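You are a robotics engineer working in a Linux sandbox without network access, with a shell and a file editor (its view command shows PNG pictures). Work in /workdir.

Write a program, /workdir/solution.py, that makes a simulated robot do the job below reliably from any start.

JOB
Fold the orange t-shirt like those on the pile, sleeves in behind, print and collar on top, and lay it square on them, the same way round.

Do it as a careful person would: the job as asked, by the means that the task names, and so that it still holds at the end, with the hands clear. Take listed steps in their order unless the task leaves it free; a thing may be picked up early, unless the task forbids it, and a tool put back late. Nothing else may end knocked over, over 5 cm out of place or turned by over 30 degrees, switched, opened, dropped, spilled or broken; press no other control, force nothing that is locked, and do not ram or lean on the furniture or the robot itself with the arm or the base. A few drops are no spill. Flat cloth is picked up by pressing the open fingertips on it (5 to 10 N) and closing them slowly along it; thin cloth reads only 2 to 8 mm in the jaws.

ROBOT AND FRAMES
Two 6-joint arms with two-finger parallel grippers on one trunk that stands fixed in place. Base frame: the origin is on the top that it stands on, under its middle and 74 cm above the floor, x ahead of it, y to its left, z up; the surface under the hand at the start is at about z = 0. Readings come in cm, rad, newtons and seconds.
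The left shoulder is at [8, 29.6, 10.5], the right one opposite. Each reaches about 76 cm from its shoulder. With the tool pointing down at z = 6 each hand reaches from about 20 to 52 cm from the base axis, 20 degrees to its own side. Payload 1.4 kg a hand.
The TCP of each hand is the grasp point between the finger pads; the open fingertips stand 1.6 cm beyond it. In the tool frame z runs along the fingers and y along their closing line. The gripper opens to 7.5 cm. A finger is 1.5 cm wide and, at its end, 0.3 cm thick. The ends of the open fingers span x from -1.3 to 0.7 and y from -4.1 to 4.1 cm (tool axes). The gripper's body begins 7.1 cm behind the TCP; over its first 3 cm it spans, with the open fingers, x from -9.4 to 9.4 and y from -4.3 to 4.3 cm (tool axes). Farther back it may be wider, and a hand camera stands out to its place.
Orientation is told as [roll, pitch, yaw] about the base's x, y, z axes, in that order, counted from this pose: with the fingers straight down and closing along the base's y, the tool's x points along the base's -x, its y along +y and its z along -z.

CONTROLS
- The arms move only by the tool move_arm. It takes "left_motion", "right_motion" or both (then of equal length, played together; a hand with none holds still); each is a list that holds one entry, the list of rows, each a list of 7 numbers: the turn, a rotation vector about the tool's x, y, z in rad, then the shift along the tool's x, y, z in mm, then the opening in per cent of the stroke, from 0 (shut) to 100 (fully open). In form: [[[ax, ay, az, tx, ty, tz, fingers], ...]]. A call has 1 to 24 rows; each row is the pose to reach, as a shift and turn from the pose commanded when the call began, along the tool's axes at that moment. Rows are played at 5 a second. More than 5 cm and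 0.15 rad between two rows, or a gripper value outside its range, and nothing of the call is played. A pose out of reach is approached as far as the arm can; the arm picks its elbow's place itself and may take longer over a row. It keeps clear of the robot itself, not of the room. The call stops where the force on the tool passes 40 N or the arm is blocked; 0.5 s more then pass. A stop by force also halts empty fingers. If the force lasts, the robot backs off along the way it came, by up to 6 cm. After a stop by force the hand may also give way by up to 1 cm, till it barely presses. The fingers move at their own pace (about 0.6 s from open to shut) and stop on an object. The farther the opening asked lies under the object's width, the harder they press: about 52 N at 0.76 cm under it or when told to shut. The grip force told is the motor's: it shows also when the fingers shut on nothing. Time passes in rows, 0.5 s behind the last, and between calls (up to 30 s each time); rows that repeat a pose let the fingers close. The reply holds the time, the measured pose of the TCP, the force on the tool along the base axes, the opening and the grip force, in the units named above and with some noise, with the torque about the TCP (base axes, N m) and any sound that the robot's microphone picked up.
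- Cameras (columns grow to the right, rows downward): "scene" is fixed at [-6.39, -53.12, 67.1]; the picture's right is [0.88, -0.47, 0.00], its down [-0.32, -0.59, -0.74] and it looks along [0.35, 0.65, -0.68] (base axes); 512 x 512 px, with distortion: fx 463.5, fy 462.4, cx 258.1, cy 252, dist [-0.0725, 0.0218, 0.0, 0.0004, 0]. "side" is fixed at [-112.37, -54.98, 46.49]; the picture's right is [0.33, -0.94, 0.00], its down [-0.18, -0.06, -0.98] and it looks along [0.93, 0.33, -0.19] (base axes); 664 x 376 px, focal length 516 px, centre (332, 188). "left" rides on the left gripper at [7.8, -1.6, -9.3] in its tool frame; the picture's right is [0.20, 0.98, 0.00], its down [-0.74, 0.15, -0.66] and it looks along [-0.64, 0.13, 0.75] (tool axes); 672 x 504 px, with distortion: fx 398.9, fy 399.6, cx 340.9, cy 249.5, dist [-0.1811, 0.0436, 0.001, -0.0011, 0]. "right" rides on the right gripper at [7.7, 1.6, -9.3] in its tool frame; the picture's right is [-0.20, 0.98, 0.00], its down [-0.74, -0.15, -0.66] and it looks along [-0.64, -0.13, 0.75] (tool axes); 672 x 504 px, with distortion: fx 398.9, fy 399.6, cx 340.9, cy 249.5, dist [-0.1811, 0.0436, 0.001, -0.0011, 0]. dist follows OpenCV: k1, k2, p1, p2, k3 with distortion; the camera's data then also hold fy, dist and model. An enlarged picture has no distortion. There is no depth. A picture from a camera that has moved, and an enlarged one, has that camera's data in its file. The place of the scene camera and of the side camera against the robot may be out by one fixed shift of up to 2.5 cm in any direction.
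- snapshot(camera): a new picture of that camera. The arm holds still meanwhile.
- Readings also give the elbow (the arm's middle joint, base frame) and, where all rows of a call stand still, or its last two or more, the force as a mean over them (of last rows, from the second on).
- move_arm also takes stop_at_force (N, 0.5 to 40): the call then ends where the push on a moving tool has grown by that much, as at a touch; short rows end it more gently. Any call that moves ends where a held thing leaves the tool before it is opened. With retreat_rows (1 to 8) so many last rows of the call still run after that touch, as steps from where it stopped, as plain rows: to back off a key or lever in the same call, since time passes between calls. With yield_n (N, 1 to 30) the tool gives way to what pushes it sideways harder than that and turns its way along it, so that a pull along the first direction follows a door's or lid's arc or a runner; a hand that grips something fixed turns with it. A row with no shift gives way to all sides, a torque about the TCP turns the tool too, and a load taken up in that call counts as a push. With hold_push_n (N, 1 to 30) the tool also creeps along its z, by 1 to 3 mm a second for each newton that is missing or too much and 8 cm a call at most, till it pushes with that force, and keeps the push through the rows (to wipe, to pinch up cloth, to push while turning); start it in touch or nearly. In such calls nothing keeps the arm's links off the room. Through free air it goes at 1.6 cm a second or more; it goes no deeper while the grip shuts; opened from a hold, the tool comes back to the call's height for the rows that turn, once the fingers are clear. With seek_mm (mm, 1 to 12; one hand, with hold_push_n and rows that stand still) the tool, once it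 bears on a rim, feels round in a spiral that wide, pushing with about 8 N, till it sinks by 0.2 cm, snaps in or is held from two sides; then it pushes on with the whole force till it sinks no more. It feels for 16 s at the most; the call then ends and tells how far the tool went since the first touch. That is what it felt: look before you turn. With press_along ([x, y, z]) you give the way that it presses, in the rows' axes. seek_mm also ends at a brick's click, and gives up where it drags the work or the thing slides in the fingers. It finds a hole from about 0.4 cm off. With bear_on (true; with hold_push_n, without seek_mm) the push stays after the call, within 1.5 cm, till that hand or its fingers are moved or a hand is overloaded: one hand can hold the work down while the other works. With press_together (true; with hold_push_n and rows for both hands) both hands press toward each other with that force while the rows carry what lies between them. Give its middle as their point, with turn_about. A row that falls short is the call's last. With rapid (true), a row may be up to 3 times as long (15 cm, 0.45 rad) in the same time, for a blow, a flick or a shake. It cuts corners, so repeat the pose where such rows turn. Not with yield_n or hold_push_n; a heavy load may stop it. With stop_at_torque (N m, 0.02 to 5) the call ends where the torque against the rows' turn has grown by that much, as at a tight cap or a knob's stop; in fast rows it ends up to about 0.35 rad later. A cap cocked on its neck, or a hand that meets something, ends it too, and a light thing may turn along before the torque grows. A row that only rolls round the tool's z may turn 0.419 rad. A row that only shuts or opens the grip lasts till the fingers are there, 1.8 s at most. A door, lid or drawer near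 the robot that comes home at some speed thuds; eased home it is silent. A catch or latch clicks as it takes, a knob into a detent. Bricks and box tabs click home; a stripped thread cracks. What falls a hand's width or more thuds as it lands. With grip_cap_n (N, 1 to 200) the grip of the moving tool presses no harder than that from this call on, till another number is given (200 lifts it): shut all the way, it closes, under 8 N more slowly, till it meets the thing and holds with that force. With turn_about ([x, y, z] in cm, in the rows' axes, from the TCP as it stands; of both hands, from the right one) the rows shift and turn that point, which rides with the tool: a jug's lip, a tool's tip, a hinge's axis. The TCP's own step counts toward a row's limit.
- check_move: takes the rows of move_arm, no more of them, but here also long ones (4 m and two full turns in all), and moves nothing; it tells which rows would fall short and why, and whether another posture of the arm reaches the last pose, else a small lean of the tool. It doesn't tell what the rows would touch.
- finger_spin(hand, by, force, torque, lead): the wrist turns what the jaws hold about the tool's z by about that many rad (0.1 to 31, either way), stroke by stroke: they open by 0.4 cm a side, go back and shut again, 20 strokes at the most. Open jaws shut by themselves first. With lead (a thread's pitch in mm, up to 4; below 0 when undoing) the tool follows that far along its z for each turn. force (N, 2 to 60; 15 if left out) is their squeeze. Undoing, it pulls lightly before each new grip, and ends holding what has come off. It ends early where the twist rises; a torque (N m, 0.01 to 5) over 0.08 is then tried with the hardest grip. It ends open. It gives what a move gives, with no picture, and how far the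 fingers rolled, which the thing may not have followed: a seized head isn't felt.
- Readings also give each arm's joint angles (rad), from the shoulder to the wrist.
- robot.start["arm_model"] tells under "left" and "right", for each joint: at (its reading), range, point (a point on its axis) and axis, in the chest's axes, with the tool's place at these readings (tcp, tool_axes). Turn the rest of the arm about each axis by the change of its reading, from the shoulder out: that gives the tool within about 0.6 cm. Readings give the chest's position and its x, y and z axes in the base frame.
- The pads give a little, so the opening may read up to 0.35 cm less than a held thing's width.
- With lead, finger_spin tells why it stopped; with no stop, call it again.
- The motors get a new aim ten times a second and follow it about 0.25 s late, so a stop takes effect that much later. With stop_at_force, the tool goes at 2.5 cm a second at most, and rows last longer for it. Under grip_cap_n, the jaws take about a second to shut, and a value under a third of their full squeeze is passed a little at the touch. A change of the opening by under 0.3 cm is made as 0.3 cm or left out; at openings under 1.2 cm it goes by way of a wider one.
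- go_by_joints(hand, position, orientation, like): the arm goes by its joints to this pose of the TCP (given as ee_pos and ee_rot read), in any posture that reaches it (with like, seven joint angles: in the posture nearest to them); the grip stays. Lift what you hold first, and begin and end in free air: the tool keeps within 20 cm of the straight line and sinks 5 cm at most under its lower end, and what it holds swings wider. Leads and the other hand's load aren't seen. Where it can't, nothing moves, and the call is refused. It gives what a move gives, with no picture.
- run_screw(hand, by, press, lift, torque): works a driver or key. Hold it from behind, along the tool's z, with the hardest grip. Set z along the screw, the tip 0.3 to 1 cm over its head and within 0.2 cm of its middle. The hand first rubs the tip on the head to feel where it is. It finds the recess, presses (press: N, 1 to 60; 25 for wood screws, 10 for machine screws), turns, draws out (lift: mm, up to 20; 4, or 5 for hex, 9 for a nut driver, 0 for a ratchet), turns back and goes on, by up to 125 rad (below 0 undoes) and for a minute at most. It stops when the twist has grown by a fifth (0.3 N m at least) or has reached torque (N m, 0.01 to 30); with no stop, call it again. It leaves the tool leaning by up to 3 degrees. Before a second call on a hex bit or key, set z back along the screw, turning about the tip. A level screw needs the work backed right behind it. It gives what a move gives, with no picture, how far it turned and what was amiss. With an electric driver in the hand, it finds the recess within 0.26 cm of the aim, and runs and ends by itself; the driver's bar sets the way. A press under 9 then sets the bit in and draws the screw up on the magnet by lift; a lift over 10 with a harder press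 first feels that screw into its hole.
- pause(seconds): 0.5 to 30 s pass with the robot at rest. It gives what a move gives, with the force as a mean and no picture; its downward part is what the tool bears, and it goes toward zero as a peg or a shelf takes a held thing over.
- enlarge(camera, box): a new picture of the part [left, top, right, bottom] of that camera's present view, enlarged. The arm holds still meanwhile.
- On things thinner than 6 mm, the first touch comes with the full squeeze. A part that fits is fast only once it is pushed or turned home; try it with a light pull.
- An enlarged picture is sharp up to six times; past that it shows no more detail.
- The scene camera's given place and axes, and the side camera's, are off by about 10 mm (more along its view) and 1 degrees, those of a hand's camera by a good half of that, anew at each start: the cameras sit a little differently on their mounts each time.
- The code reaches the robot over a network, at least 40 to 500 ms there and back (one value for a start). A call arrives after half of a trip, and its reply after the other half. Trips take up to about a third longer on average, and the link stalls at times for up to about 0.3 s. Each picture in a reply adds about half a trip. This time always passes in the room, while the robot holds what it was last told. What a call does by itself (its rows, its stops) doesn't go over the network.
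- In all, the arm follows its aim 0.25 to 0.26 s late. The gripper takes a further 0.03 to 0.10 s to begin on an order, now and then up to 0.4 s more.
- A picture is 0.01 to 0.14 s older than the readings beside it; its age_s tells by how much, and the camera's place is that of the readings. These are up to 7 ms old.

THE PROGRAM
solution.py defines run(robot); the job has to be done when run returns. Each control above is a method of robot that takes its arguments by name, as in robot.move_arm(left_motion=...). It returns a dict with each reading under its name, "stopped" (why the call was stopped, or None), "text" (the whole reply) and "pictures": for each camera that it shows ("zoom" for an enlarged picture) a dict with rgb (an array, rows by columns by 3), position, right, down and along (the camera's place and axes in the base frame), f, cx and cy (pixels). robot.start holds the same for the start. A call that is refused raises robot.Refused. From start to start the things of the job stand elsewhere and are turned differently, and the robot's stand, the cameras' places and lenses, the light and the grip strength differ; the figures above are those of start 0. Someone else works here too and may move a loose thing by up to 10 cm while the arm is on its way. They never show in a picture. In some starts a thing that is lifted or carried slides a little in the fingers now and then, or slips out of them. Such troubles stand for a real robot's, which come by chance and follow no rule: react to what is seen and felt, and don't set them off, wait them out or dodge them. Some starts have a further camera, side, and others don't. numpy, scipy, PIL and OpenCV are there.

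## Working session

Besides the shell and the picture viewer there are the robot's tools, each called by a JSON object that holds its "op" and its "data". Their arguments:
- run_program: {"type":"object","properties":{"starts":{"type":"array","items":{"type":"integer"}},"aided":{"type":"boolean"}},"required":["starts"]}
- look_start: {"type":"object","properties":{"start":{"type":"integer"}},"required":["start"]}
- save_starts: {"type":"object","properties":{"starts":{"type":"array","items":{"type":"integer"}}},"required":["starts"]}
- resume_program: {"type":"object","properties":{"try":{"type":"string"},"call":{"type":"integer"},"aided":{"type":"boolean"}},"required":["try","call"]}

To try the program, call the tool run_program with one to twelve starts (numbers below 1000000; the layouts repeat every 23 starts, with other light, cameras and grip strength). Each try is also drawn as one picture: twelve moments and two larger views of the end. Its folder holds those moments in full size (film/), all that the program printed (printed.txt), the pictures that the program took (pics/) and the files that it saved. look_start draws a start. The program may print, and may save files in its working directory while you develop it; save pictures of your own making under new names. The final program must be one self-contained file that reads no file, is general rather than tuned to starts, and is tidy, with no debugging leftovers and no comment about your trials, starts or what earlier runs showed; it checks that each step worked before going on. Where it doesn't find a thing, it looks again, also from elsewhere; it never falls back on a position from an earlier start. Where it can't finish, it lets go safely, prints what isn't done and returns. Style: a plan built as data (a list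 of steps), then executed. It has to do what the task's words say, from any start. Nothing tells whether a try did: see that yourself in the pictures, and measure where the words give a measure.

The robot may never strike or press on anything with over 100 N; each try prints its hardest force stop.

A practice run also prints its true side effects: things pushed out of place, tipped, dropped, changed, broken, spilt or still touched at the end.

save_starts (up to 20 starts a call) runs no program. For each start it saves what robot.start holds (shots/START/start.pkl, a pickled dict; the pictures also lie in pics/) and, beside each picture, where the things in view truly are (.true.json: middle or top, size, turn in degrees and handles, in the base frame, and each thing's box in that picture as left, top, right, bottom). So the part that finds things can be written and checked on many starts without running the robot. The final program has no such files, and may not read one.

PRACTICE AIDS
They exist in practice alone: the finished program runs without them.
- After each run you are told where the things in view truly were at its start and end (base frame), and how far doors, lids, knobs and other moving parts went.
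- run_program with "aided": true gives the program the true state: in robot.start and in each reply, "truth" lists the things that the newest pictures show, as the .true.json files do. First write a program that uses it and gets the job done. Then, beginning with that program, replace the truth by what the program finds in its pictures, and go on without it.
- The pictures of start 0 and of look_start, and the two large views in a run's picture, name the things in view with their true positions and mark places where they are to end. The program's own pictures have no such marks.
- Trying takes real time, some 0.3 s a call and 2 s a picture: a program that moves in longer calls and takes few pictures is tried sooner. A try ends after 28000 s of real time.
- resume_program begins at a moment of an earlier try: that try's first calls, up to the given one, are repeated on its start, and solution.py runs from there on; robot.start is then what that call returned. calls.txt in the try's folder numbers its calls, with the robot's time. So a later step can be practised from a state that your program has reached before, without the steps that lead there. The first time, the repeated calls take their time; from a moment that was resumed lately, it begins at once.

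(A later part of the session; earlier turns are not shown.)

```bash
cd /workdir; ls; ls src; wc -l src/*.py
```

```text
an1.py
cache
cal0.py
dry.py
fake.py
k0.py
k1.py
lg.py
mont.py
outl.py
pics
probe_samples.pkl
rooms.py
runs
sfm1.py
sfm2.py
sfm3.py
sfm4.py
sfm5.py
shots
solution.py
src
src_v1
src_v2
start0
t1.py
t10.py
t11.py
t12.py
t13.py
t14.py
t15.py
t16.py
t2.py
t3.py
t4.py
t5.py
t6.py
t7.py
t8.py
t9.py
tk.py
tl.py
tr.py
tv.py
v
base0.py
dev.py
e1.py
e10.py
e11.py
e12.py
e13.py
e14.py
e15.py
e16.py
e17.py
e2.py
e3.py
e4.py
e5.py
e6.py
e7.py
e8.py
e9.py
e_common.py
kin0.py
old_p3.py
p1_body.py
p2_motion.py
p3_pictures.py
p4_survey.py
p5_eyes.py
p6_shape.py
p7_grip.py
p8_moves.py
    72 src/base0.py
    74 src/dev.py
    22 src/e1.py
    13 src/e10.py
    18 src/e11.py
    17 src/e12.py
    46 src/e13.py
    24 src/e14.py
    26 src/e15.py
    23 src/e16.py
    18 src/e17.py
    49 src/e2.py
    95 src/e3.py
   147 src/e4.py
   104 src/e5.py
    66 src/e6.py
    49 src/e7.py
    55 src/e8.py
    35 src/e9.py
    49 src/e_common.py
    78 src/kin0.py
    74 src/old_p3.py
   170 src/p1_body.py
   248 src/p2_motion.py
   115 src/p3_pictures.py
   135 src/p4_survey.py
   285 src/p5_eyes.py
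    77 src/p6_shape.py
   143 src/p7_grip.py
   169 src/p8_moves.py
  2496 total
```

```bash
cd /workdir; cat src/p1_body.py src/p2_motion.py
```

```text
"""Unfold a crumpled t-shirt, fold it like those on the pile and lay it on them."""
import itertools

import cv2
import numpy as np
from scipy import linalg, ndimage, optimize
from scipy.spatial.transform import Rotation

# ---------------------------------------------------------------- the robot's body
# Lengths are in cm, angles in rad. Joints: yaw, shoulder, elbow, wrist pitch, wrist yaw, roll.

HANDS = ("left", "right")
OTHER = {"left": "right", "right": "left"}
SIDE = {"left": 1.0, "right": -1.0}
ARM_BASE = {hand: np.array([6.0, 30.0 * SIDE[hand]]) for hand in HANDS}
SHOULDER_OUT, SHOULDER_UP = 2.0, 10.5
UPPER_ARM, FOREARM, WRIST_LINK, FOREARM_BEND = 26.4, 25.22, 7.39, 0.2398
WRIST_IN_TOOL = np.array([-4.4, 0.0, -16.63])
JOINT_LOW = {"left": np.array([-3.019, -1.536, 0.035, -1.536, -1.45, -2.059]),
             "right": np.array([-2.583, -1.536, 0.035, -1.536, -1.45, -2.059])}
JOINT_HIGH = {"left": np.array([2.583, 2.059, 3.054, 1.536, 1.45, 2.059]),
              "right": np.array([3.019, 2.059, 3.054, 1.536, 1.45, 2.059])}
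JOINT_STIFFNESS = np.array([80.0, 80.0, 80.0, 10.0, 10.0, 10.0])
JOINT_FRICTION = np.array([0.006, 0.008, 0.015, 0.014, 0.019, 0.022])
JOINT_DROOP = np.array([0.0, 0.006, -0.002, -0.003, 0.0, 0.0])
STROKE, FINGER_BEYOND = 7.5, 1.6
TOOL_DOWN = np.diag([-1.0, 1.0, -1.0])
UP = np.array([0.0, 0.0, 1.0])

# Balls that cover the hand: centre in the tool's axes, radius, share of the opening added to y.
HAND_BALLS = np.array([
    [-0.3, 0.3, 0.6, 1.0, 0.5], [-0.3, -0.3, 0.6, 1.0, -0.5],
    [-1.5, 1.0, -2.5, 1.8, 0.5], [-1.5, -1.0, -2.5, 1.8, -0.5],
    [-3.2, 1.3, -6.0, 2.6, 0.5], [-3.2, -1.3, -6.0, 2.6, -0.5],
    [-4.4, 0.0, -9.5, 4.8, 0.0], [-4.4, 0.0, -13.0, 3.5, 0.0], [-4.4, 0.0, -16.6, 3.8, 0.0],
    [-8.0, 1.4, -7.0, 2.1, 0.5], [-8.0, -1.4, -7.0, 2.1, -0.5],
    [8.8, 0.0, -10.6, 3.4, 0.0], [3.0, 0.0, -11.3, 2.0, 0.0]])
WRIST_BALL = 8
# Balls that cover the wrist link, the forearm and the upper arm: centre in the link's axes, radius.
LINK_BALLS = [np.array([[-6.3, 0.0, 7.1, 4.1]]),
              np.array([[0.0, 0.0, 25.2, 5.1], [-1.5, 0.0, 19.6, 4.0], [-3.0, 0.0, 13.0, 4.1],
                        [-4.0, 3.5, 3.9, 5.1], [-4.0, -3.5, 3.9, 5.1]]),
              np.array([[0.5, 0.0, 25.7, 5.8], [0.0, 0.0, 18.5, 4.7], [0.0, 0.0, 9.0, 4.4], [0.0, 0.0, 0.0, 5.6]])]
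RADII = np.concatenate([balls[:, 3] for balls in [HAND_BALLS] + LINK_BALLS] + [[6.0]])
TRUNK_BALLS = np.array([[0, 0, 2, 5.6], [0, 0, 7, 4.8]]
                       + [[-0.37 * (z - 8), 0, z, 2.8] for z in range(12, 60, 4)]
                       + [[-19, 0, 62, 4.0], [-15, 0, 70, 8.0]], float)


def unit(v):
    return v / np.linalg.norm(v, axis=-1, keepdims=True)


def heading(angle):
    return np.stack([np.cos(angle), np.sin(angle)], -1)


def bearing(v):
    return np.arctan2(v[..., 1], v[..., 0])


def wrap(angle):
    return (angle + np.pi) % (2 * np.pi) - np.pi


def cross(first, second):
    return first[..., 0] * second[..., 1] - first[..., 1] * second[..., 0]


def soft_excess(value, width):
    return width * np.logaddexp(0, value / width)


def at_height(xy, z):
    xy = np.asarray(xy, float)[..., :2]
    return np.concatenate([xy, np.broadcast_to(z, xy.shape[:-1])[..., None]], -1)


def spin(axis, angle):
    """Rotation matrices about the x, y or z axis (0, 1, 2) for any array of angles."""
    angle = np.asarray(angle, float)
    i, j = (axis + 1) % 3, (axis + 2) % 3
    matrix = np.zeros(angle.shape + (3, 3))
    matrix[..., axis, axis] = 1.0
    matrix[..., i, i] = matrix[..., j, j] = np.cos(angle)
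    matrix[..., j, i] = np.sin(angle)
    matrix[..., i, j] = -np.sin(angle)
    return matrix


def angle_between(first, second):
    return np.arccos(np.clip(((first * second).sum((-1, -2)) - 1) / 2, -1, 1))


def joints_for(hand, position, axes):
    """The joint angles for a tool pose, and how far they stay from their limits."""
    wrist = np.asarray(position, float) + axes @ WRIST_IN_TOOL
    out = wrist[..., :2] - ARM_BASE[hand]
    yaw = bearing(out)
    local = spin(2, -yaw) @ axes
    pitch = np.arctan2(local[..., 0, 2], local[..., 2, 2]) % (2 * np.pi)
    swing = np.arcsin(np.clip(local[..., 1, 2], -1, 1))
    across = local[..., 0, :] * np.cos(pitch)[..., None] - local[..., 2, :] * np.sin(pitch)[..., None]
    roll = np.arctan2(-across[..., 1], across[..., 0])
    ahead = np.linalg.norm(out, axis=-1) - SHOULDER_OUT - WRIST_LINK * np.sin(pitch)
    above = wrist[..., 2] - SHOULDER_UP - WRIST_LINK * np.cos(pitch)
    stretch = (ahead ** 2 + above ** 2 - UPPER_ARM ** 2 - FOREARM ** 2) / (2 * UPPER_ARM * FOREARM)
    bend = np.arccos(np.clip(stretch, -1, 1))
    shoulder = np.arctan2(ahead, above) - np.arctan2(FOREARM * np.sin(bend),
                                                     UPPER_ARM + FOREARM * np.cos(bend))
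    elbow = bend + FOREARM_BEND
    joints = np.stack([yaw, shoulder, elbow, pitch - shoulder - elbow, swing, roll], -1)
    slack = np.minimum(joints - JOINT_LOW[hand], JOINT_HIGH[hand] - joints).min(-1)
    return joints, np.minimum(slack, 0.96 - stretch)


def arm_points(hand, joints):
    """The shoulder, the elbow and both wrist joints."""
    outward = at_height(heading(joints[..., 0]), 0.0)

    def along(pitch):
        return outward * np.sin(pitch)[..., None] + UP * np.cos(pitch)[..., None]

    pitches = np.cumsum(joints[..., 1:4], -1)
    shoulder = at_height(ARM_BASE[hand], SHOULDER_UP) + SHOULDER_OUT * outward
    elbow = shoulder + UPPER_ARM * along(pitches[..., 0])
    knuckle = elbow + FOREARM * along(pitches[..., 1] - FOREARM_BEND)
    return shoulder, elbow, knuckle, knuckle + WRIST_LINK * along(pitches[..., 2])


def pose_of(hand, joints):
    """The tool's position and axes for joint angles."""
    axes = (spin(2, joints[..., 0]) @ spin(1, joints[..., 1:4].sum(-1))
            @ spin(0, -joints[..., 4]) @ spin(2, joints[..., 5]))
    return arm_points(hand, joints)[3] - axes @ WRIST_IN_TOOL, axes


def tip_of(hand, joints):
    """The place between the fingertips, and the tool's axes."""
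    position, axes = pose_of(hand, joints)
    return position + FINGER_BEYOND * axes[..., 2], axes


def balls_of(hand, joints, opening=STROKE):
    """The centres of the balls (see RADII) that cover the hand and the arm."""
    position, axes = pose_of(hand, joints)
    local = HAND_BALLS[:, :3] + np.outer(HAND_BALLS[:, 4] * opening, [0, 1, 0])
    balls = [position[..., None, :] + local @ np.swapaxes(axes, -1, -2)]
    roots, yaw = arm_points(hand, joints), spin(2, joints[..., 0])
    for link, local in zip((2, 1, 0), LINK_BALLS):
        axes = yaw @ spin(1, joints[..., 1:link + 2].sum(-1))
        balls.append(roots[link][..., None, :] + local[:, :3] @ np.swapaxes(axes, -1, -2))
    return np.concatenate(balls + [0 * position[..., None, :] + at_height(ARM_BASE[hand], 3.0)], -2)


def gaps(balls, radii, others, other_radii):
    """How far each ball is from the nearest of some others."""
    square = ((balls ** 2).sum(-1)[..., :, None] + (others ** 2).sum(-1)[..., None, :]
              - 2 * balls @ np.swapaxes(others, -1, -2))
    return (np.sqrt(np.abs(square)) - other_radii).min(-1) - radii


def gap(balls, radii, others, other_radii):
    return gaps(balls, radii, others, other_radii).min(-1)


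def push_offset(hand, joints, force):
    """How far the soft joints have to be commanded past their place to push with a force (N)."""
    steps = pose_of(hand, joints + 1e-4 * np.eye(6))[0] - pose_of(hand, joints)[0]
    return steps @ force / 1e-4 / 100 / JOINT_STIFFNESS


# ---------------------------------------------------------------- moving

class Failure(Exception):
    """A step did not work."""


class Room:
    """What the arms have to keep clear of: the table, the wall and the pile."""

    def __init__(self):
        self.walls = []
        self.edges = []
        self.pile = None

    def wall_distance(self, points):
        distance = np.full(np.shape(points)[:-1], 99.0)
        for normal, offset in self.walls:
            distance = np.minimum(distance, offset - points[..., :2] @ normal)
        return distance

    def clearance(self, points):
        """How far points on the table are from the wall, the edges and what stands on it."""
        distances = [self.wall_distance(points), np.linalg.norm(points, axis=-1) - 5.5]
        distances += [offset + 2.0 - points @ normal for normal, offset in self.edges]
        distances += [np.linalg.norm(points - base, axis=-1) - 5.0 for base in ARM_BASE.values()]
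        if self.pile:
            distances.append(self.pile.distance(points))
        return np.minimum.reduce(distances)

    def overlap(self, points):
        """By how many cm the outline of a cloth reaches into things, all in all."""
        excess = np.maximum(1.5 - self.clearance(points), 0)
        return excess.max(-1) + excess.mean(-1)

    def strain(self, hand, points, heights=0.0):
        """Roughly, by how many cm points lie outside a hand's easy reach; at no height, for a pinch."""
        out = points - ARM_BASE[hand]
        reach = np.linalg.norm(out, axis=-1)
        near, far = (np.interp(heights, [0, 1, 28, 50, 62], limits) for limits in ([18, 14, 20, 24, 26], [50, 70, 72, 66, 56]))
        share = np.clip(-out @ ARM_BASE[hand] / (reach ** 2 + 1), 0, 1)
        excesses = [near - reach, reach - far, 8 - self.wall_distance(points),
                    11 - np.linalg.norm(ARM_BASE[hand] + share[..., None] * out, axis=-1),
                    16 - np.linalg.norm(points - ARM_BASE[OTHER[hand]], axis=-1)]
        return sum(soft_excess(excess, 1.5) for excess in excesses)

    def awkwardness(self, left, right, heights=0.0):
        """The strain on both hands, and how near the arms come to crossing, summed along two tracks."""
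        apart = np.maximum(cross(unit(right - ARM_BASE["right"]), left - right),
                           cross(unit(left - ARM_BASE["left"]), left - right))
        return (self.strain("left", left, heights) + self.strain("right", right, heights)
                + soft_excess(11 - apart, 1.5)).sum(-1)

    def leeway(self, balls, floor=-9.0):
        """By how many cm the parts of an arm could still come nearer to things."""
        hand, fingers = slice(0, len(HAND_BALLS)), 4
        heights = balls[..., 2] - RADII
        if self.pile:
            heights = heights - self.pile.top * np.clip(1.5 - self.pile.distance(balls[..., :2]) / RADII, 0, 1)
        outward = unit(balls[..., -2, :2] - balls[..., -1, :2])
        return np.concatenate([
            (self.wall_distance(balls) - RADII)[..., :-2] - 2.5,
            gaps(balls[..., :-3, :], RADII[:-3], TRUNK_BALLS[:, :3], TRUNK_BALLS[:, 3]) - 1.5,
            gaps(balls[..., hand, :], RADII[hand], balls[..., -5:, :], RADII[-5:]) - 2.0,
            heights[..., fingers:-1] - 1.5, (heights[..., hand].min(-1) - floor)[..., None],
            ((balls[..., WRIST_BALL, :2] - balls[..., -1, :2]) * outward).sum(-1, keepdims=True) - 7.0], -1)

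    def crowding(self, balls, floor=-9.0, margin=0.0):
        """By how many cm an arm comes nearer to things than it should."""
        return np.maximum(margin - self.leeway(balls, floor).min(-1), 0)


def arms_crowding(balls, others, margin=0.0):
    return np.maximum(2.0 + margin - gap(balls, RADII, others, RADII), 0)


def passable(crowding, limit):
    """Whether a way is nowhere more crowded than a limit, or than its ends are."""
    return crowding.max() <= max(limit, crowding[0] + 0.3, crowding[-1] + 0.3)


TRAVEL_WEIGHTS = np.array([1.5, 1.2, 1.0, 0.8, 0.8, 0.7])
DRAWN_IN = np.array([-0.7, 1.9, 1.2, 0.0])
PARKINGS = np.array([[yaw, *bends, 0.0, 0.0] for yaw in np.arange(-2.2, 2.3, 0.2)
                     for bends in ((-0.3, 1.6, 1.3), (-0.7, 1.9, 1.3), (-0.6, 1.3, 1.2))])


class Arms:
    """Plans the arms' ways in joint angles and plays them as rows."""

    def __init__(self, robot, room):
        self.robot, self.room = robot, room
        self.reading = robot.start
        self.random = np.random.default_rng(0)
        self.command, self.joints, self.lead, self.bias = {}, {}, {}, {}
        self.misread = dict.fromkeys(HANDS, np.zeros(6))
        self.opening = {hand: self.width(hand) if self.reading[hand + "_finger_force"] < 5 else 0.0
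                        for hand in HANDS}
        for hand in HANDS:
            self.take_over(hand)

    def width(self, hand):
        return self.reading[hand + "_width"]

    def read_pose(self, hand):
        turn = Rotation.from_euler("xyz", self.reading[hand + "_ee_rot"]).as_matrix()
        return np.array(self.reading[hand + "_ee_pos"]), turn @ TOOL_DOWN

    def measured_joints(self, hand):
        return joints_for(hand, *self.read_pose(hand))[0] + self.misread[hand]

    def measured(self, hand):
        return tip_of(hand, self.measured_joints(hand))

    def pose(self, hand):
        return tip_of(hand, self.joints[hand])

    def balls(self, hand):
        return balls_of(hand, self.joints[hand], self.opening[hand])

    def take_over(self, hand):
        """Go on from the measured pose, as the robot does at the start and after a stop."""
        self.command[hand] = self.read_pose(hand)
        self.joints[hand] = self.measured_joints(hand)
        self.lead[hand], self.bias[hand] = np.zeros(6), np.zeros(6)

    def play(self, ways, speed=20.0, openings=None, rest=0, rows=1, **options):
        """Go through lists of joint angles together, at one speed (cm/s) or at one for each leg."""
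        openings = openings or {}
        legs = max([len(way) for way in ways.values()] + [1])
        ways = {hand: np.array([self.joints[hand]] + list(ways.get(hand, [self.joints[hand]] * legs)))
                for hand in HANDS if hand in ways or hand in openings}
        fine = np.linspace(0, legs, 12 * legs + 1)

        def between(way, places):
            return np.stack([np.interp(places, np.arange(legs + 1), angles) for angles in way.T], -1)

        effort, speed = np.full(len(fine) - 1, 1e-6), np.repeat(np.broadcast_to(speed, legs), 12)
        for hand, way in ways.items():
            positions, axes = pose_of(hand, between(way, fine))
            effort = np.maximum.reduce([effort,
                                        np.linalg.norm(np.diff(positions, axis=0), axis=1) * 5 / speed,
                                        angle_between(axes[1:], axes[:-1]) / np.clip(speed / 110, 0.1, 0.3)])
        clock = np.concatenate([[0], np.cumsum(effort)])
        count = max(int(np.ceil(clock[-1])), rows)
        places = np.interp(np.linspace(0, clock[-1], count + 1)[1:], clock, fine)
        places = np.concatenate([places, [legs] * rest])
        shares = np.minimum(np.arange(1, count + rest + 1) / count, 1)
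        self.send({hand: between(way, places) for hand, way in ways.items()},
                  {hand: self.opening[hand] + shares * (openings.get(hand, self.opening[hand])
                                                        - self.opening[hand]) for hand in ways}, **options)

    def send(self, joint_rows, opening_rows, **options):
        """Play rows of joint angles, each aimed ahead by what the joints' friction holds back."""
        for first in range(0, len(next(iter(joint_rows.values()))), 24):
            motions, rapid = {}, False
            for hand in joint_rows:
                origin, frame = self.command[hand]
                rows = []
                for joints, opening in zip(joint_rows[hand][first:first + 24],
                                           opening_rows[hand][first:first + 24]):
                    self.lead[hand] = np.clip(self.lead[hand] + 1.5 * (joints - self.joints[hand]),
                                              -JOINT_FRICTION, JOINT_FRICTION)
                    aim = np.clip(joints + self.lead[hand] + self.bias[hand] + JOINT_DROOP - self.misread[hand],
                                  JOINT_LOW[hand] + 0.02, JOINT_HIGH[hand] - 0.02)
                    position, axes = pose_of(hand, aim)
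                    rapid |= bool(np.linalg.norm(position - self.command[hand][0]) > 4.8
                                  or angle_between(axes, self.command[hand][1]) > 0.145)
                    self.joints[hand], self.opening[hand] = joints, float(opening)
                    self.command[hand] = position, axes
                    rows.append([*Rotation.from_matrix(frame.T @ axes).as_rotvec().tolist(),
                                 *(10 * frame.T @ (position - origin)).tolist(),
                                 float(np.clip(100 * opening / STROKE, 0, 100))])
                motions[hand + "_motion"] = [rows]
            self.reading = self.robot.move_arm(**motions, **options, **({"rapid": True} if rapid else {}))
            if self.reading["stopped"] or "out of reach" in self.reading["text"]:
                reason = self.reading["stopped"] or "a pose was out of reach"
                for hand in joint_rows:
                    self.settle(hand)
                raise Failure(reason)

    def settle(self, hand):
        """After a call that ended early, command the pose that the hand is in."""
        self.take_over(hand)
        try:
            self.reading = self.robot.go_by_joints(hand=hand, position=list(self.reading[hand + "_ee_pos"]),
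                                                   orientation=list(self.reading[hand + "_ee_rot"]))
        except self.robot.Refused:
            pass

    def trim(self, hands, tolerance=0.3):
        """Take out what the soft joints have stayed short of their aim."""
        hands = [hand for hand in hands
                 if np.linalg.norm(self.measured(hand)[0] - self.pose(hand)[0]) > tolerance]
        for hand in hands:
            error = np.clip(self.joints[hand] - self.measured_joints(hand), -0.08, 0.08)
            self.bias[hand] = self.bias[hand] + error
            self.lead[hand] = np.where(error * np.sign(self.lead[hand]) < -0.006,
                                       -0.4 * self.lead[hand], self.lead[hand])
        if hands:
            self.play({hand: [self.joints[hand]] for hand in hands})

    def curves(self, hand, goal, floor, spread):
        """Smooth ways to joint angles that keep clear of the room, as (cost, way, balls), the best first."""
        start, share = self.joints[hand], np.linspace(0, 1, 33)[:, None]
        guides = np.tile(start + np.array([[1 / 3], [2 / 3]]) * (goal - start), (150, 1, 1))
        guides[1::3, :, 1:5] += self.random.uniform(0.3, 1.5, (50, 1, 1)) * (DRAWN_IN - guides[1::3, :, 1:5])
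        noise = self.random.normal(size=(150, 1, 6)) + 0.6 * self.random.normal(size=(150, 2, 6))
        guides += noise * np.linspace(0, spread, 150)[:, None, None]
        ways = ((1 - share) ** 3 * start + share ** 3 * goal
                + 3 * share * (1 - share) * ((1 - share) * guides[:, :1] + share * guides[:, 1:]))
        ways = np.clip(ways, np.minimum.reduce([JOINT_LOW[hand] + [0.1, 0.1, 0.5, 0.1, 0.1, 0.1], start, goal]),
                       np.maximum.reduce([JOINT_HIGH[hand] - 0.1, start, goal]))
        balls = balls_of(hand, ways)
        tips = balls[..., :2, :].mean(-2)
        low = np.minimum.reduce([end[2] - 2.0 + 0.7 * np.linalg.norm((tips - end)[..., :2], axis=-1)
                                 for end in tips[0, [0, -1]]])
        crowding = self.room.crowding(balls, np.minimum(floor, low) - 2.0, 2.0)
        cost = np.linalg.norm(np.diff(ways, axis=1) * TRAVEL_WEIGHTS, axis=-1).sum(-1) + 0.3 * crowding.sum(-1)
        return [(cost[i], ways[i], balls[i]) for i in np.argsort(cost) if passable(crowding[i], 2.3)]

    def travel(self, goals, openings=None, floor=9.0, speed=28.0):
        """Move to joint angles by ways that clear the room and the other arm."""
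        for spread in (0.7, 1.2, 1.8):
            choices = [self.curves(hand, goals[hand], floor, spread)[:150 if len(goals) == 1 else 12] if hand in goals
                       else [(0.0, None, self.balls(hand))] for hand in HANDS]
            pairs = [(left, right, arms_crowding(left[2], right[2], 2.0)) for left, right in itertools.product(*choices)]
            pairs = [pair for pair in pairs if passable(pair[2], 2.0)]
            if pairs:
                pair = min(pairs, key=lambda pair: pair[0][0] + pair[1][0] + 0.3 * pair[2].sum())
                return self.play({hand: way[1][1:] for hand, way in zip(HANDS, pair) if hand in goals}, speed, openings)
        if len(goals) == 1:
            raise Failure("there is no clear way for the arm")
        first = max(HANDS, key=lambda hand: gap(balls_of(hand, goals[hand]), RADII, self.balls(OTHER[hand]), RADII))
        self.make_way(OTHER[first], balls_of(first, np.linspace(self.joints[first], goals[first], 5)[1:]), RADII)
        for hand in (first, OTHER[first]):
            self.travel({hand: goals[hand]}, openings and {hand: openings[hand]}, floor, speed)

    def make_way(self, hand, balls, radii, room=4.0):
        """Draw an idle arm back, if it is near balls that stand for the other's work."""
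        balls, radii = balls.reshape(-1, 3), np.broadcast_to(radii, balls.shape[:-1]).ravel()
        if gap(self.balls(hand), RADII, balls, radii) < room:
            parked = balls_of(hand, PARKINGS)
            cost = (2.0 * self.room.crowding(parked, margin=2.0) + 3.0 * (SIDE[hand] * PARKINGS[:, 0] < -1.3) + np.maximum(room + 5.0 - gap(parked, RADII, balls, radii), 0)
                    + 3.0 * arms_crowding(parked, self.balls(OTHER[hand]))
                    + np.linalg.norm((PARKINGS - self.joints[hand]) * TRAVEL_WEIGHTS, axis=1))
            self.travel({hand: PARKINGS[cost.argmin()]})
```

```bash
cd /workdir; cat src/p3_pictures.py src/p4_survey.py
```

```text
# ---------------------------------------------------------------- pictures

def gripper_outline(hand):
    """Where the open gripper stands in its camera's picture, in units of the focal length."""
    outline = np.array([[-0.30, -0.23], [-0.19, -0.21], [-0.31, 0.46], [0.13, 0.40], [0.19, -0.11],
                        [0.33, -0.13], [0.72, 0.36], [0.86, 0.70], [0.86, 1.3], [-0.90, 1.3],
                        [-0.95, 0.33], [-0.50, -0.03]])
    return outline * [SIDE[hand], 1.0]


def inside(polygon, points):
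    """Which of the points lie in a polygon."""
    result = np.zeros(points.shape[:-1], bool)
    x, y = points[..., 0], points[..., 1]
    for (x0, y0), (x1, y1) in zip(polygon, np.roll(polygon, 1, 0)):
        if y0 != y1:
            result ^= ((y0 > y) != (y1 > y)) & (x < x0 + (y - y0) * (x1 - x0) / (y1 - y0))
    return result


def disc(radius):
    return cv2.getStructuringElement(cv2.MORPH_ELLIPSE, (2 * int(radius) + 1,) * 2)


def grown(mask, radius):
    return cv2.dilate(mask.astype(np.uint8), disc(radius)) > 0


def shrunk(mask, radius):
    return cv2.erode(mask.astype(np.uint8), disc(radius)) > 0


def blobs(mask, smallest):
    """The connected parts of a mask that have so many cells, the largest first."""
    labels, _ = ndimage.label(mask)
    sizes = np.bincount(labels.ravel())[1:]
    return [labels == index + 1 for index in np.argsort(-sizes) if sizes[index] >= smallest]


class Grid:
    """A square of cells on the table: rows along x, columns along y."""

    def __init__(self, centre, radius, cell):
        self.cell, self.corner = cell, np.asarray(centre, float)[:2] - radius
        steps = np.arange(0, 2 * radius, cell)
        self.points = self.corner + np.stack(np.meshgrid(steps, steps, indexing="ij"), -1)

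    def read(self, field, points):
        places = np.moveaxis((np.asarray(points)[..., :2] - self.corner) / self.cell, -1, 0)
        return ndimage.map_coordinates(field, places.reshape(2, -1), order=1,
                                       mode="nearest").reshape(places.shape[1:])


class View:
    """A picture, where it was taken from, and what in it is cloth and what is robot."""

    def __init__(self, picture, camera, joints):
        self.rgb, self.camera, self.joints = picture["rgb"], camera, joints
        self.place = np.array(picture["position"], float)
        self.frame = np.stack([picture["right"], picture["down"], picture["along"]], 1)
        self.focal = np.array([picture["f"], picture.get("fy", picture["f"])])
        self.middle = np.array([picture["cx"], picture["cy"]])
        self.lens = np.array(picture.get("dist", np.zeros(5)), float)

    def straighten(self, pixels):
        """Pixels as directions in the camera's axes, at a depth of one."""
        bent = flat = (pixels - self.middle) / self.focal
        for _ in range(12):
            flat = flat + bent - self.bend(flat)
        return at_height(flat, 1.0)

    def bend(self, flat):
        square = np.minimum((flat ** 2).sum(-1, keepdims=True), 3.0)
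        k1, k2, p1, p2 = self.lens[:4]
        return flat * (1 + k1 * square + k2 * square ** 2 + 2 * (flat @ [p2, p1])[..., None]) + square * [p2, p1]

    def pixels(self, points):
        seen = (points - self.place) @ self.frame
        return self.bend(seen[..., :2] / np.maximum(seen[..., 2:], 1e-2)) * self.focal + self.middle

    def rays(self, pixels):
        return unit(self.straighten(pixels)) @ self.frame.T

    def sort_pixels(self, balls, radii):
        """Tell cloth, table and wall apart, leaving out the robot, which is given as balls."""
        rows, columns = self.rgb.shape[:2]
        flat = self.straighten(np.stack(np.meshgrid(np.arange(1.5, columns, 4), np.arange(1.5, rows, 4)), -1))
        rays, toward = unit(flat) @ self.frame.T, balls - self.place

        def full(mask):
            return cv2.resize(mask.astype(np.uint8), (columns, rows), interpolation=cv2.INTER_NEAREST) > 0

        robot = full((rays @ toward.T > np.sqrt(np.maximum((toward ** 2).sum(1) - radii ** 2, 1.0))).any(-1))
        red, green, blue = np.moveaxis(cv2.GaussianBlur(self.rgb.astype(np.float32), (0, 0), 1.0) + 2, -1, 0)
        orange = (red > 1.55 * green) & (red > 1.9 * blue) & (red > blue + 22)
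        light = np.percentile(green[~orange][::7], 85) if (~orange).any() else 255.0
        if self.camera in HANDS:
            fingers = inside(gripper_outline(self.camera), flat[..., :2])
            fingers = full(shrunk(fingers, 7)) | grown(full(grown(fingers, 8)) & (red < np.where(orange, 0.25, 0.55) * light), 4)
            robot, orange = robot | fingers, orange & ~fingers
        self.cloth = grown(shrunk(orange, 1), 1)
        self.clear = ~robot | self.cloth
        self.green, self.warmth = green, np.log(np.sqrt(red * green) / blue)

    def from_above(self, image, grid, height=0.0):
        """An image of this picture's size as it falls on a level plane."""
        pixels = np.clip(self.pixels(at_height(grid.points, height)), -9, 9999).astype(np.float32)
        return cv2.remap(image.astype(np.float32), pixels, None, cv2.INTER_LINEAR)

    def steepness(self, grid):
        """How far this view can be trusted for each cell: the more, the steeper and nearer it is."""
        distance = np.linalg.norm(at_height(grid.points, 0.0) - self.place, axis=-1)
        return (self.place[2] / distance) ** 4 * 50 / distance


# ---------------------------------------------------------------- what the pictures tell of the room

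def best_line(points, votes, angles):
    """The line, as (normal, offset), that has the largest sum of votes beyond it, and that sum."""
    best = (None, 0.0)
    for normal in heading(angles):
        along = points @ normal
        beyond = np.bincount((2 * np.maximum(along, 0)).astype(int), votes, 40)[::-1].cumsum()[::-1]
        index = 8 + beyond[8:].argmax()
        if beyond[index] > best[1]:
            best = (normal, index / 2), beyond[index]
    return best


def find_table(views):
    """The wall, which is of a warmer colour than the table, and the table's other edges."""
    grid = Grid((15, 0), 90, 1.0)
    table, wall, seen = np.zeros((3,) + grid.points.shape[:2])
    home = np.linalg.norm(grid.points - [18, -8], axis=-1) < 42
    for camera in {view.camera for view in views}:
        weight, green, warmth = np.swapaxes([
            [(view.from_above(view.clear & ~grown(ndimage.binary_fill_holes(view.cloth), 12), grid) > 0.9)
             * view.steepness(grid) ** 0.4, view.from_above(view.green, grid), view.from_above(view.warmth, grid)]
            for view in views if view.camera == camera], 0, 1)
        sample = home & (weight > 0)
        if sample.sum() > 20:
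            bright = green > 0.55 * np.percentile(green[sample], 70)
            warm = np.clip((warmth - np.percentile(warmth[sample & bright], 30) - 0.05) / 0.06, 0, 1)
            table += (weight * bright * (1 - warm)).sum(0)
            wall += (weight * bright * warm).sum(0)
            seen += weight.sum(0)
    known = (seen > 0) & (np.linalg.norm(grid.points - [15, 0], axis=-1) < 90)
    points, table, wall, seen = grid.points[known], table[known], wall[known], seen[known]
    line, support = best_line(points, wall - table, np.radians(np.arange(-120, 121)))
    if support < 30:
        return [], []
    edges = [best_line(points, (seen - 2 * table) * (points @ line[0] < line[1]),
                       bearing(line[0]) + np.radians(turn + np.arange(-2, 3))) for turn in (90, 180, 270)]
    return [line], [edge for edge, support in edges if support > 15]


def skew(v):
    return np.cross(v[..., None, :], -np.eye(3))


def feature_tracks(views):
    """Spots of the scene that three or more views show: their directions by spot and view."""
    sift, equalize = cv2.SIFT_create(900, contrastThreshold=0.02), cv2.createCLAHE(2.0, (4, 4))
    spots = []
    for view in views:
        grey = equalize.apply(cv2.GaussianBlur(np.ascontiguousarray(view.rgb[..., 0]), (0, 0), 0.8))
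        keys, codes = sift.detectAndCompute(grey, (grown(view.cloth, 12) & shrunk(view.clear, 6)).astype(np.uint8))
        pixels = np.array([key.pt for key in keys]).reshape(-1, 2)
        codes = np.zeros((0, 128)) if codes is None else np.sqrt(codes / codes.sum(1, keepdims=True))
        rays = view.rays(pixels)
        spots.append((view.straighten(pixels)[:, :2], codes,
                      view.place + rays * (3.0 - view.place[2]) / np.minimum(rays[:, 2:], -0.01)))
    pairs = []
    for (i, (flat, codes, ground)), (j, (flat_j, codes_j, ground_j)) in itertools.combinations(enumerate(spots), 2):
        if min(len(flat), len(flat_j)) < 10:
            continue
        unlike = np.sqrt(np.abs(2 - 2 * codes @ codes_j.T))
        unlike[np.linalg.norm(ground[:, None] - ground_j, axis=-1) > 10] = 1.0
        mate, nearest = unlike.argmin(1), np.partition(unlike, 1, axis=1)
        own = np.flatnonzero((nearest[:, 0] < np.minimum(0.85 * nearest[:, 1], 0.45))
                             & (unlike.argmin(0)[mate] == np.arange(len(mate))))
        if len(own) >= 10:
            agree = cv2.findHomography(flat[own], flat_j[mate[own]], cv2.RANSAC, 0.025)[1].ravel() > 0
            if agree.sum() >= 9:
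                pairs.append([((i, a), (j, mate[a])) for a in own[agree]])
    tracks = {}
    for first, second in itertools.chain(*sorted(pairs, key=len, reverse=True)):
        track, other = (tracks.setdefault(key, dict([key])) for key in (first, second))
        if not track.keys() & other.keys():
            track.update(other)
            tracks.update(dict.fromkeys(other.items(), track))
    tracks = [track for track in {id(track): track for track in tracks.values()}.values() if len(track) > 2]
    directions, seen = np.zeros((len(tracks), len(views), 2)), np.zeros((len(tracks), len(views)), bool)
    points = np.zeros((len(tracks), 3))
    for row, track in enumerate(tracks):
        for i, a in track.items():
            directions[row, i], seen[row, i] = spots[i][0][a], True
            points[row] += spots[i][2][a] / len(track)
    return directions, seen, points


ERROR_SPREAD = np.array([0.02, 0.008, 0.008, 0.045, 0.035, 0.035, 0.55, 0.35, 0.55, 0.007, 0.007, 0.007])
VIEW_SPREAD = np.array([0.1, 0.1, 0.1, 0.003, 0.003, 0.003])


def find_errors(views):
    """Bundle adjustment: for each hand, by how much its joints and its camera's mount are misread.

    Also tells how ill the views fit that: about one if all is well."""
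    directions, seen, points = feature_tracks(views)
    if len(points) < 20:
        return dict.fromkeys(HANDS, np.zeros(12)), np.inf
    effect = np.zeros((len(views), 6, 2, 12))
    for index, view in enumerate(views):
        joints, columns = view.joints[view.camera], effect[index, :, HANDS.index(view.camera)]
        position, axes = pose_of(view.camera, joints)
        positions, turned = pose_of(view.camera, joints + 1e-4 * np.eye(6))
        turns = Rotation.from_matrix(turned @ axes.T).as_rotvec()
        columns[:, :6] = np.c_[positions - position + np.cross(turns, view.place - position), turns].T / 1e-4
        columns[:3, 6:9] = columns[3:, 9:] = axes
    effect, variance = effect.reshape(-1, 24), np.tile(ERROR_SPREAD, 2) ** 2
    prior = np.linalg.inv(effect * variance @ effect.T + np.diag(np.tile(VIEW_SPREAD, len(views)) ** 2))
    shifts = np.zeros((len(views), 6))
    for noise in np.geomspace(0.08, 0.003, 22):
        frames = Rotation.from_rotvec(shifts[:, 3:]).as_matrix() @ [view.frame for view in views]
        toward = points[:, None] - [view.place for view in views] - shifts[:, :3]
        local = np.einsum("tvi,vij->tvj", toward, frames)
        flat = local[..., :2] / local[..., 2:]
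        miss = flat - directions
        weight = seen / np.sqrt(noise ** 2 + (miss ** 2).sum(-1))
        by_point = np.swapaxes(frames[..., :2] - frames[..., 2:] * flat[:, :, None], -1, -2)
        by_point *= (weight / local[..., 2])[..., None, None]
        by_view = np.concatenate([-by_point, by_point @ skew(toward)], -1)
        miss *= weight[..., None]
        inverse = np.linalg.inv(np.einsum("tvki,tvkj->tij", by_point, by_point) + 0.01 * np.eye(3))
        link = np.einsum("tvki,tvkj->tvij", by_view, by_point).reshape(len(points), -1, 3)
        pull = np.einsum("tvki,tvk->ti", by_point, miss)
        matrix = (linalg.block_diag(*np.einsum("tvki,tvkj->vij", by_view, by_view))
                  - np.tensordot(link @ inverse, link, ([0, 2], [0, 2])))
        slope = np.einsum("tvki,tvk->vi", by_view, miss).ravel() - np.einsum("tij,tj->i", link @ inverse, pull)
        step = -np.linalg.solve(matrix + prior, slope + prior @ shifts.ravel())
        shifts += step.reshape(-1, 6)
        points -= np.clip(np.einsum("tij,tj->ti", inverse, pull + step @ link), -3, 3)
    errors = variance * (effect.T @ prior @ shifts.ravel())
    fitted = (seen & (np.linalg.norm(flat - directions, axis=-1) < 0.006)).sum(0) >= 12
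    if min(sum(fit for fit, view in zip(fitted, views) if view.camera == hand) for hand in HANDS) < 4:
        return dict(zip(HANDS, errors.reshape(2, 12))), np.inf
    return dict(zip(HANDS, errors.reshape(2, 12))), shifts.ravel() @ prior @ shifts.ravel() / (4 * fitted.sum())
```

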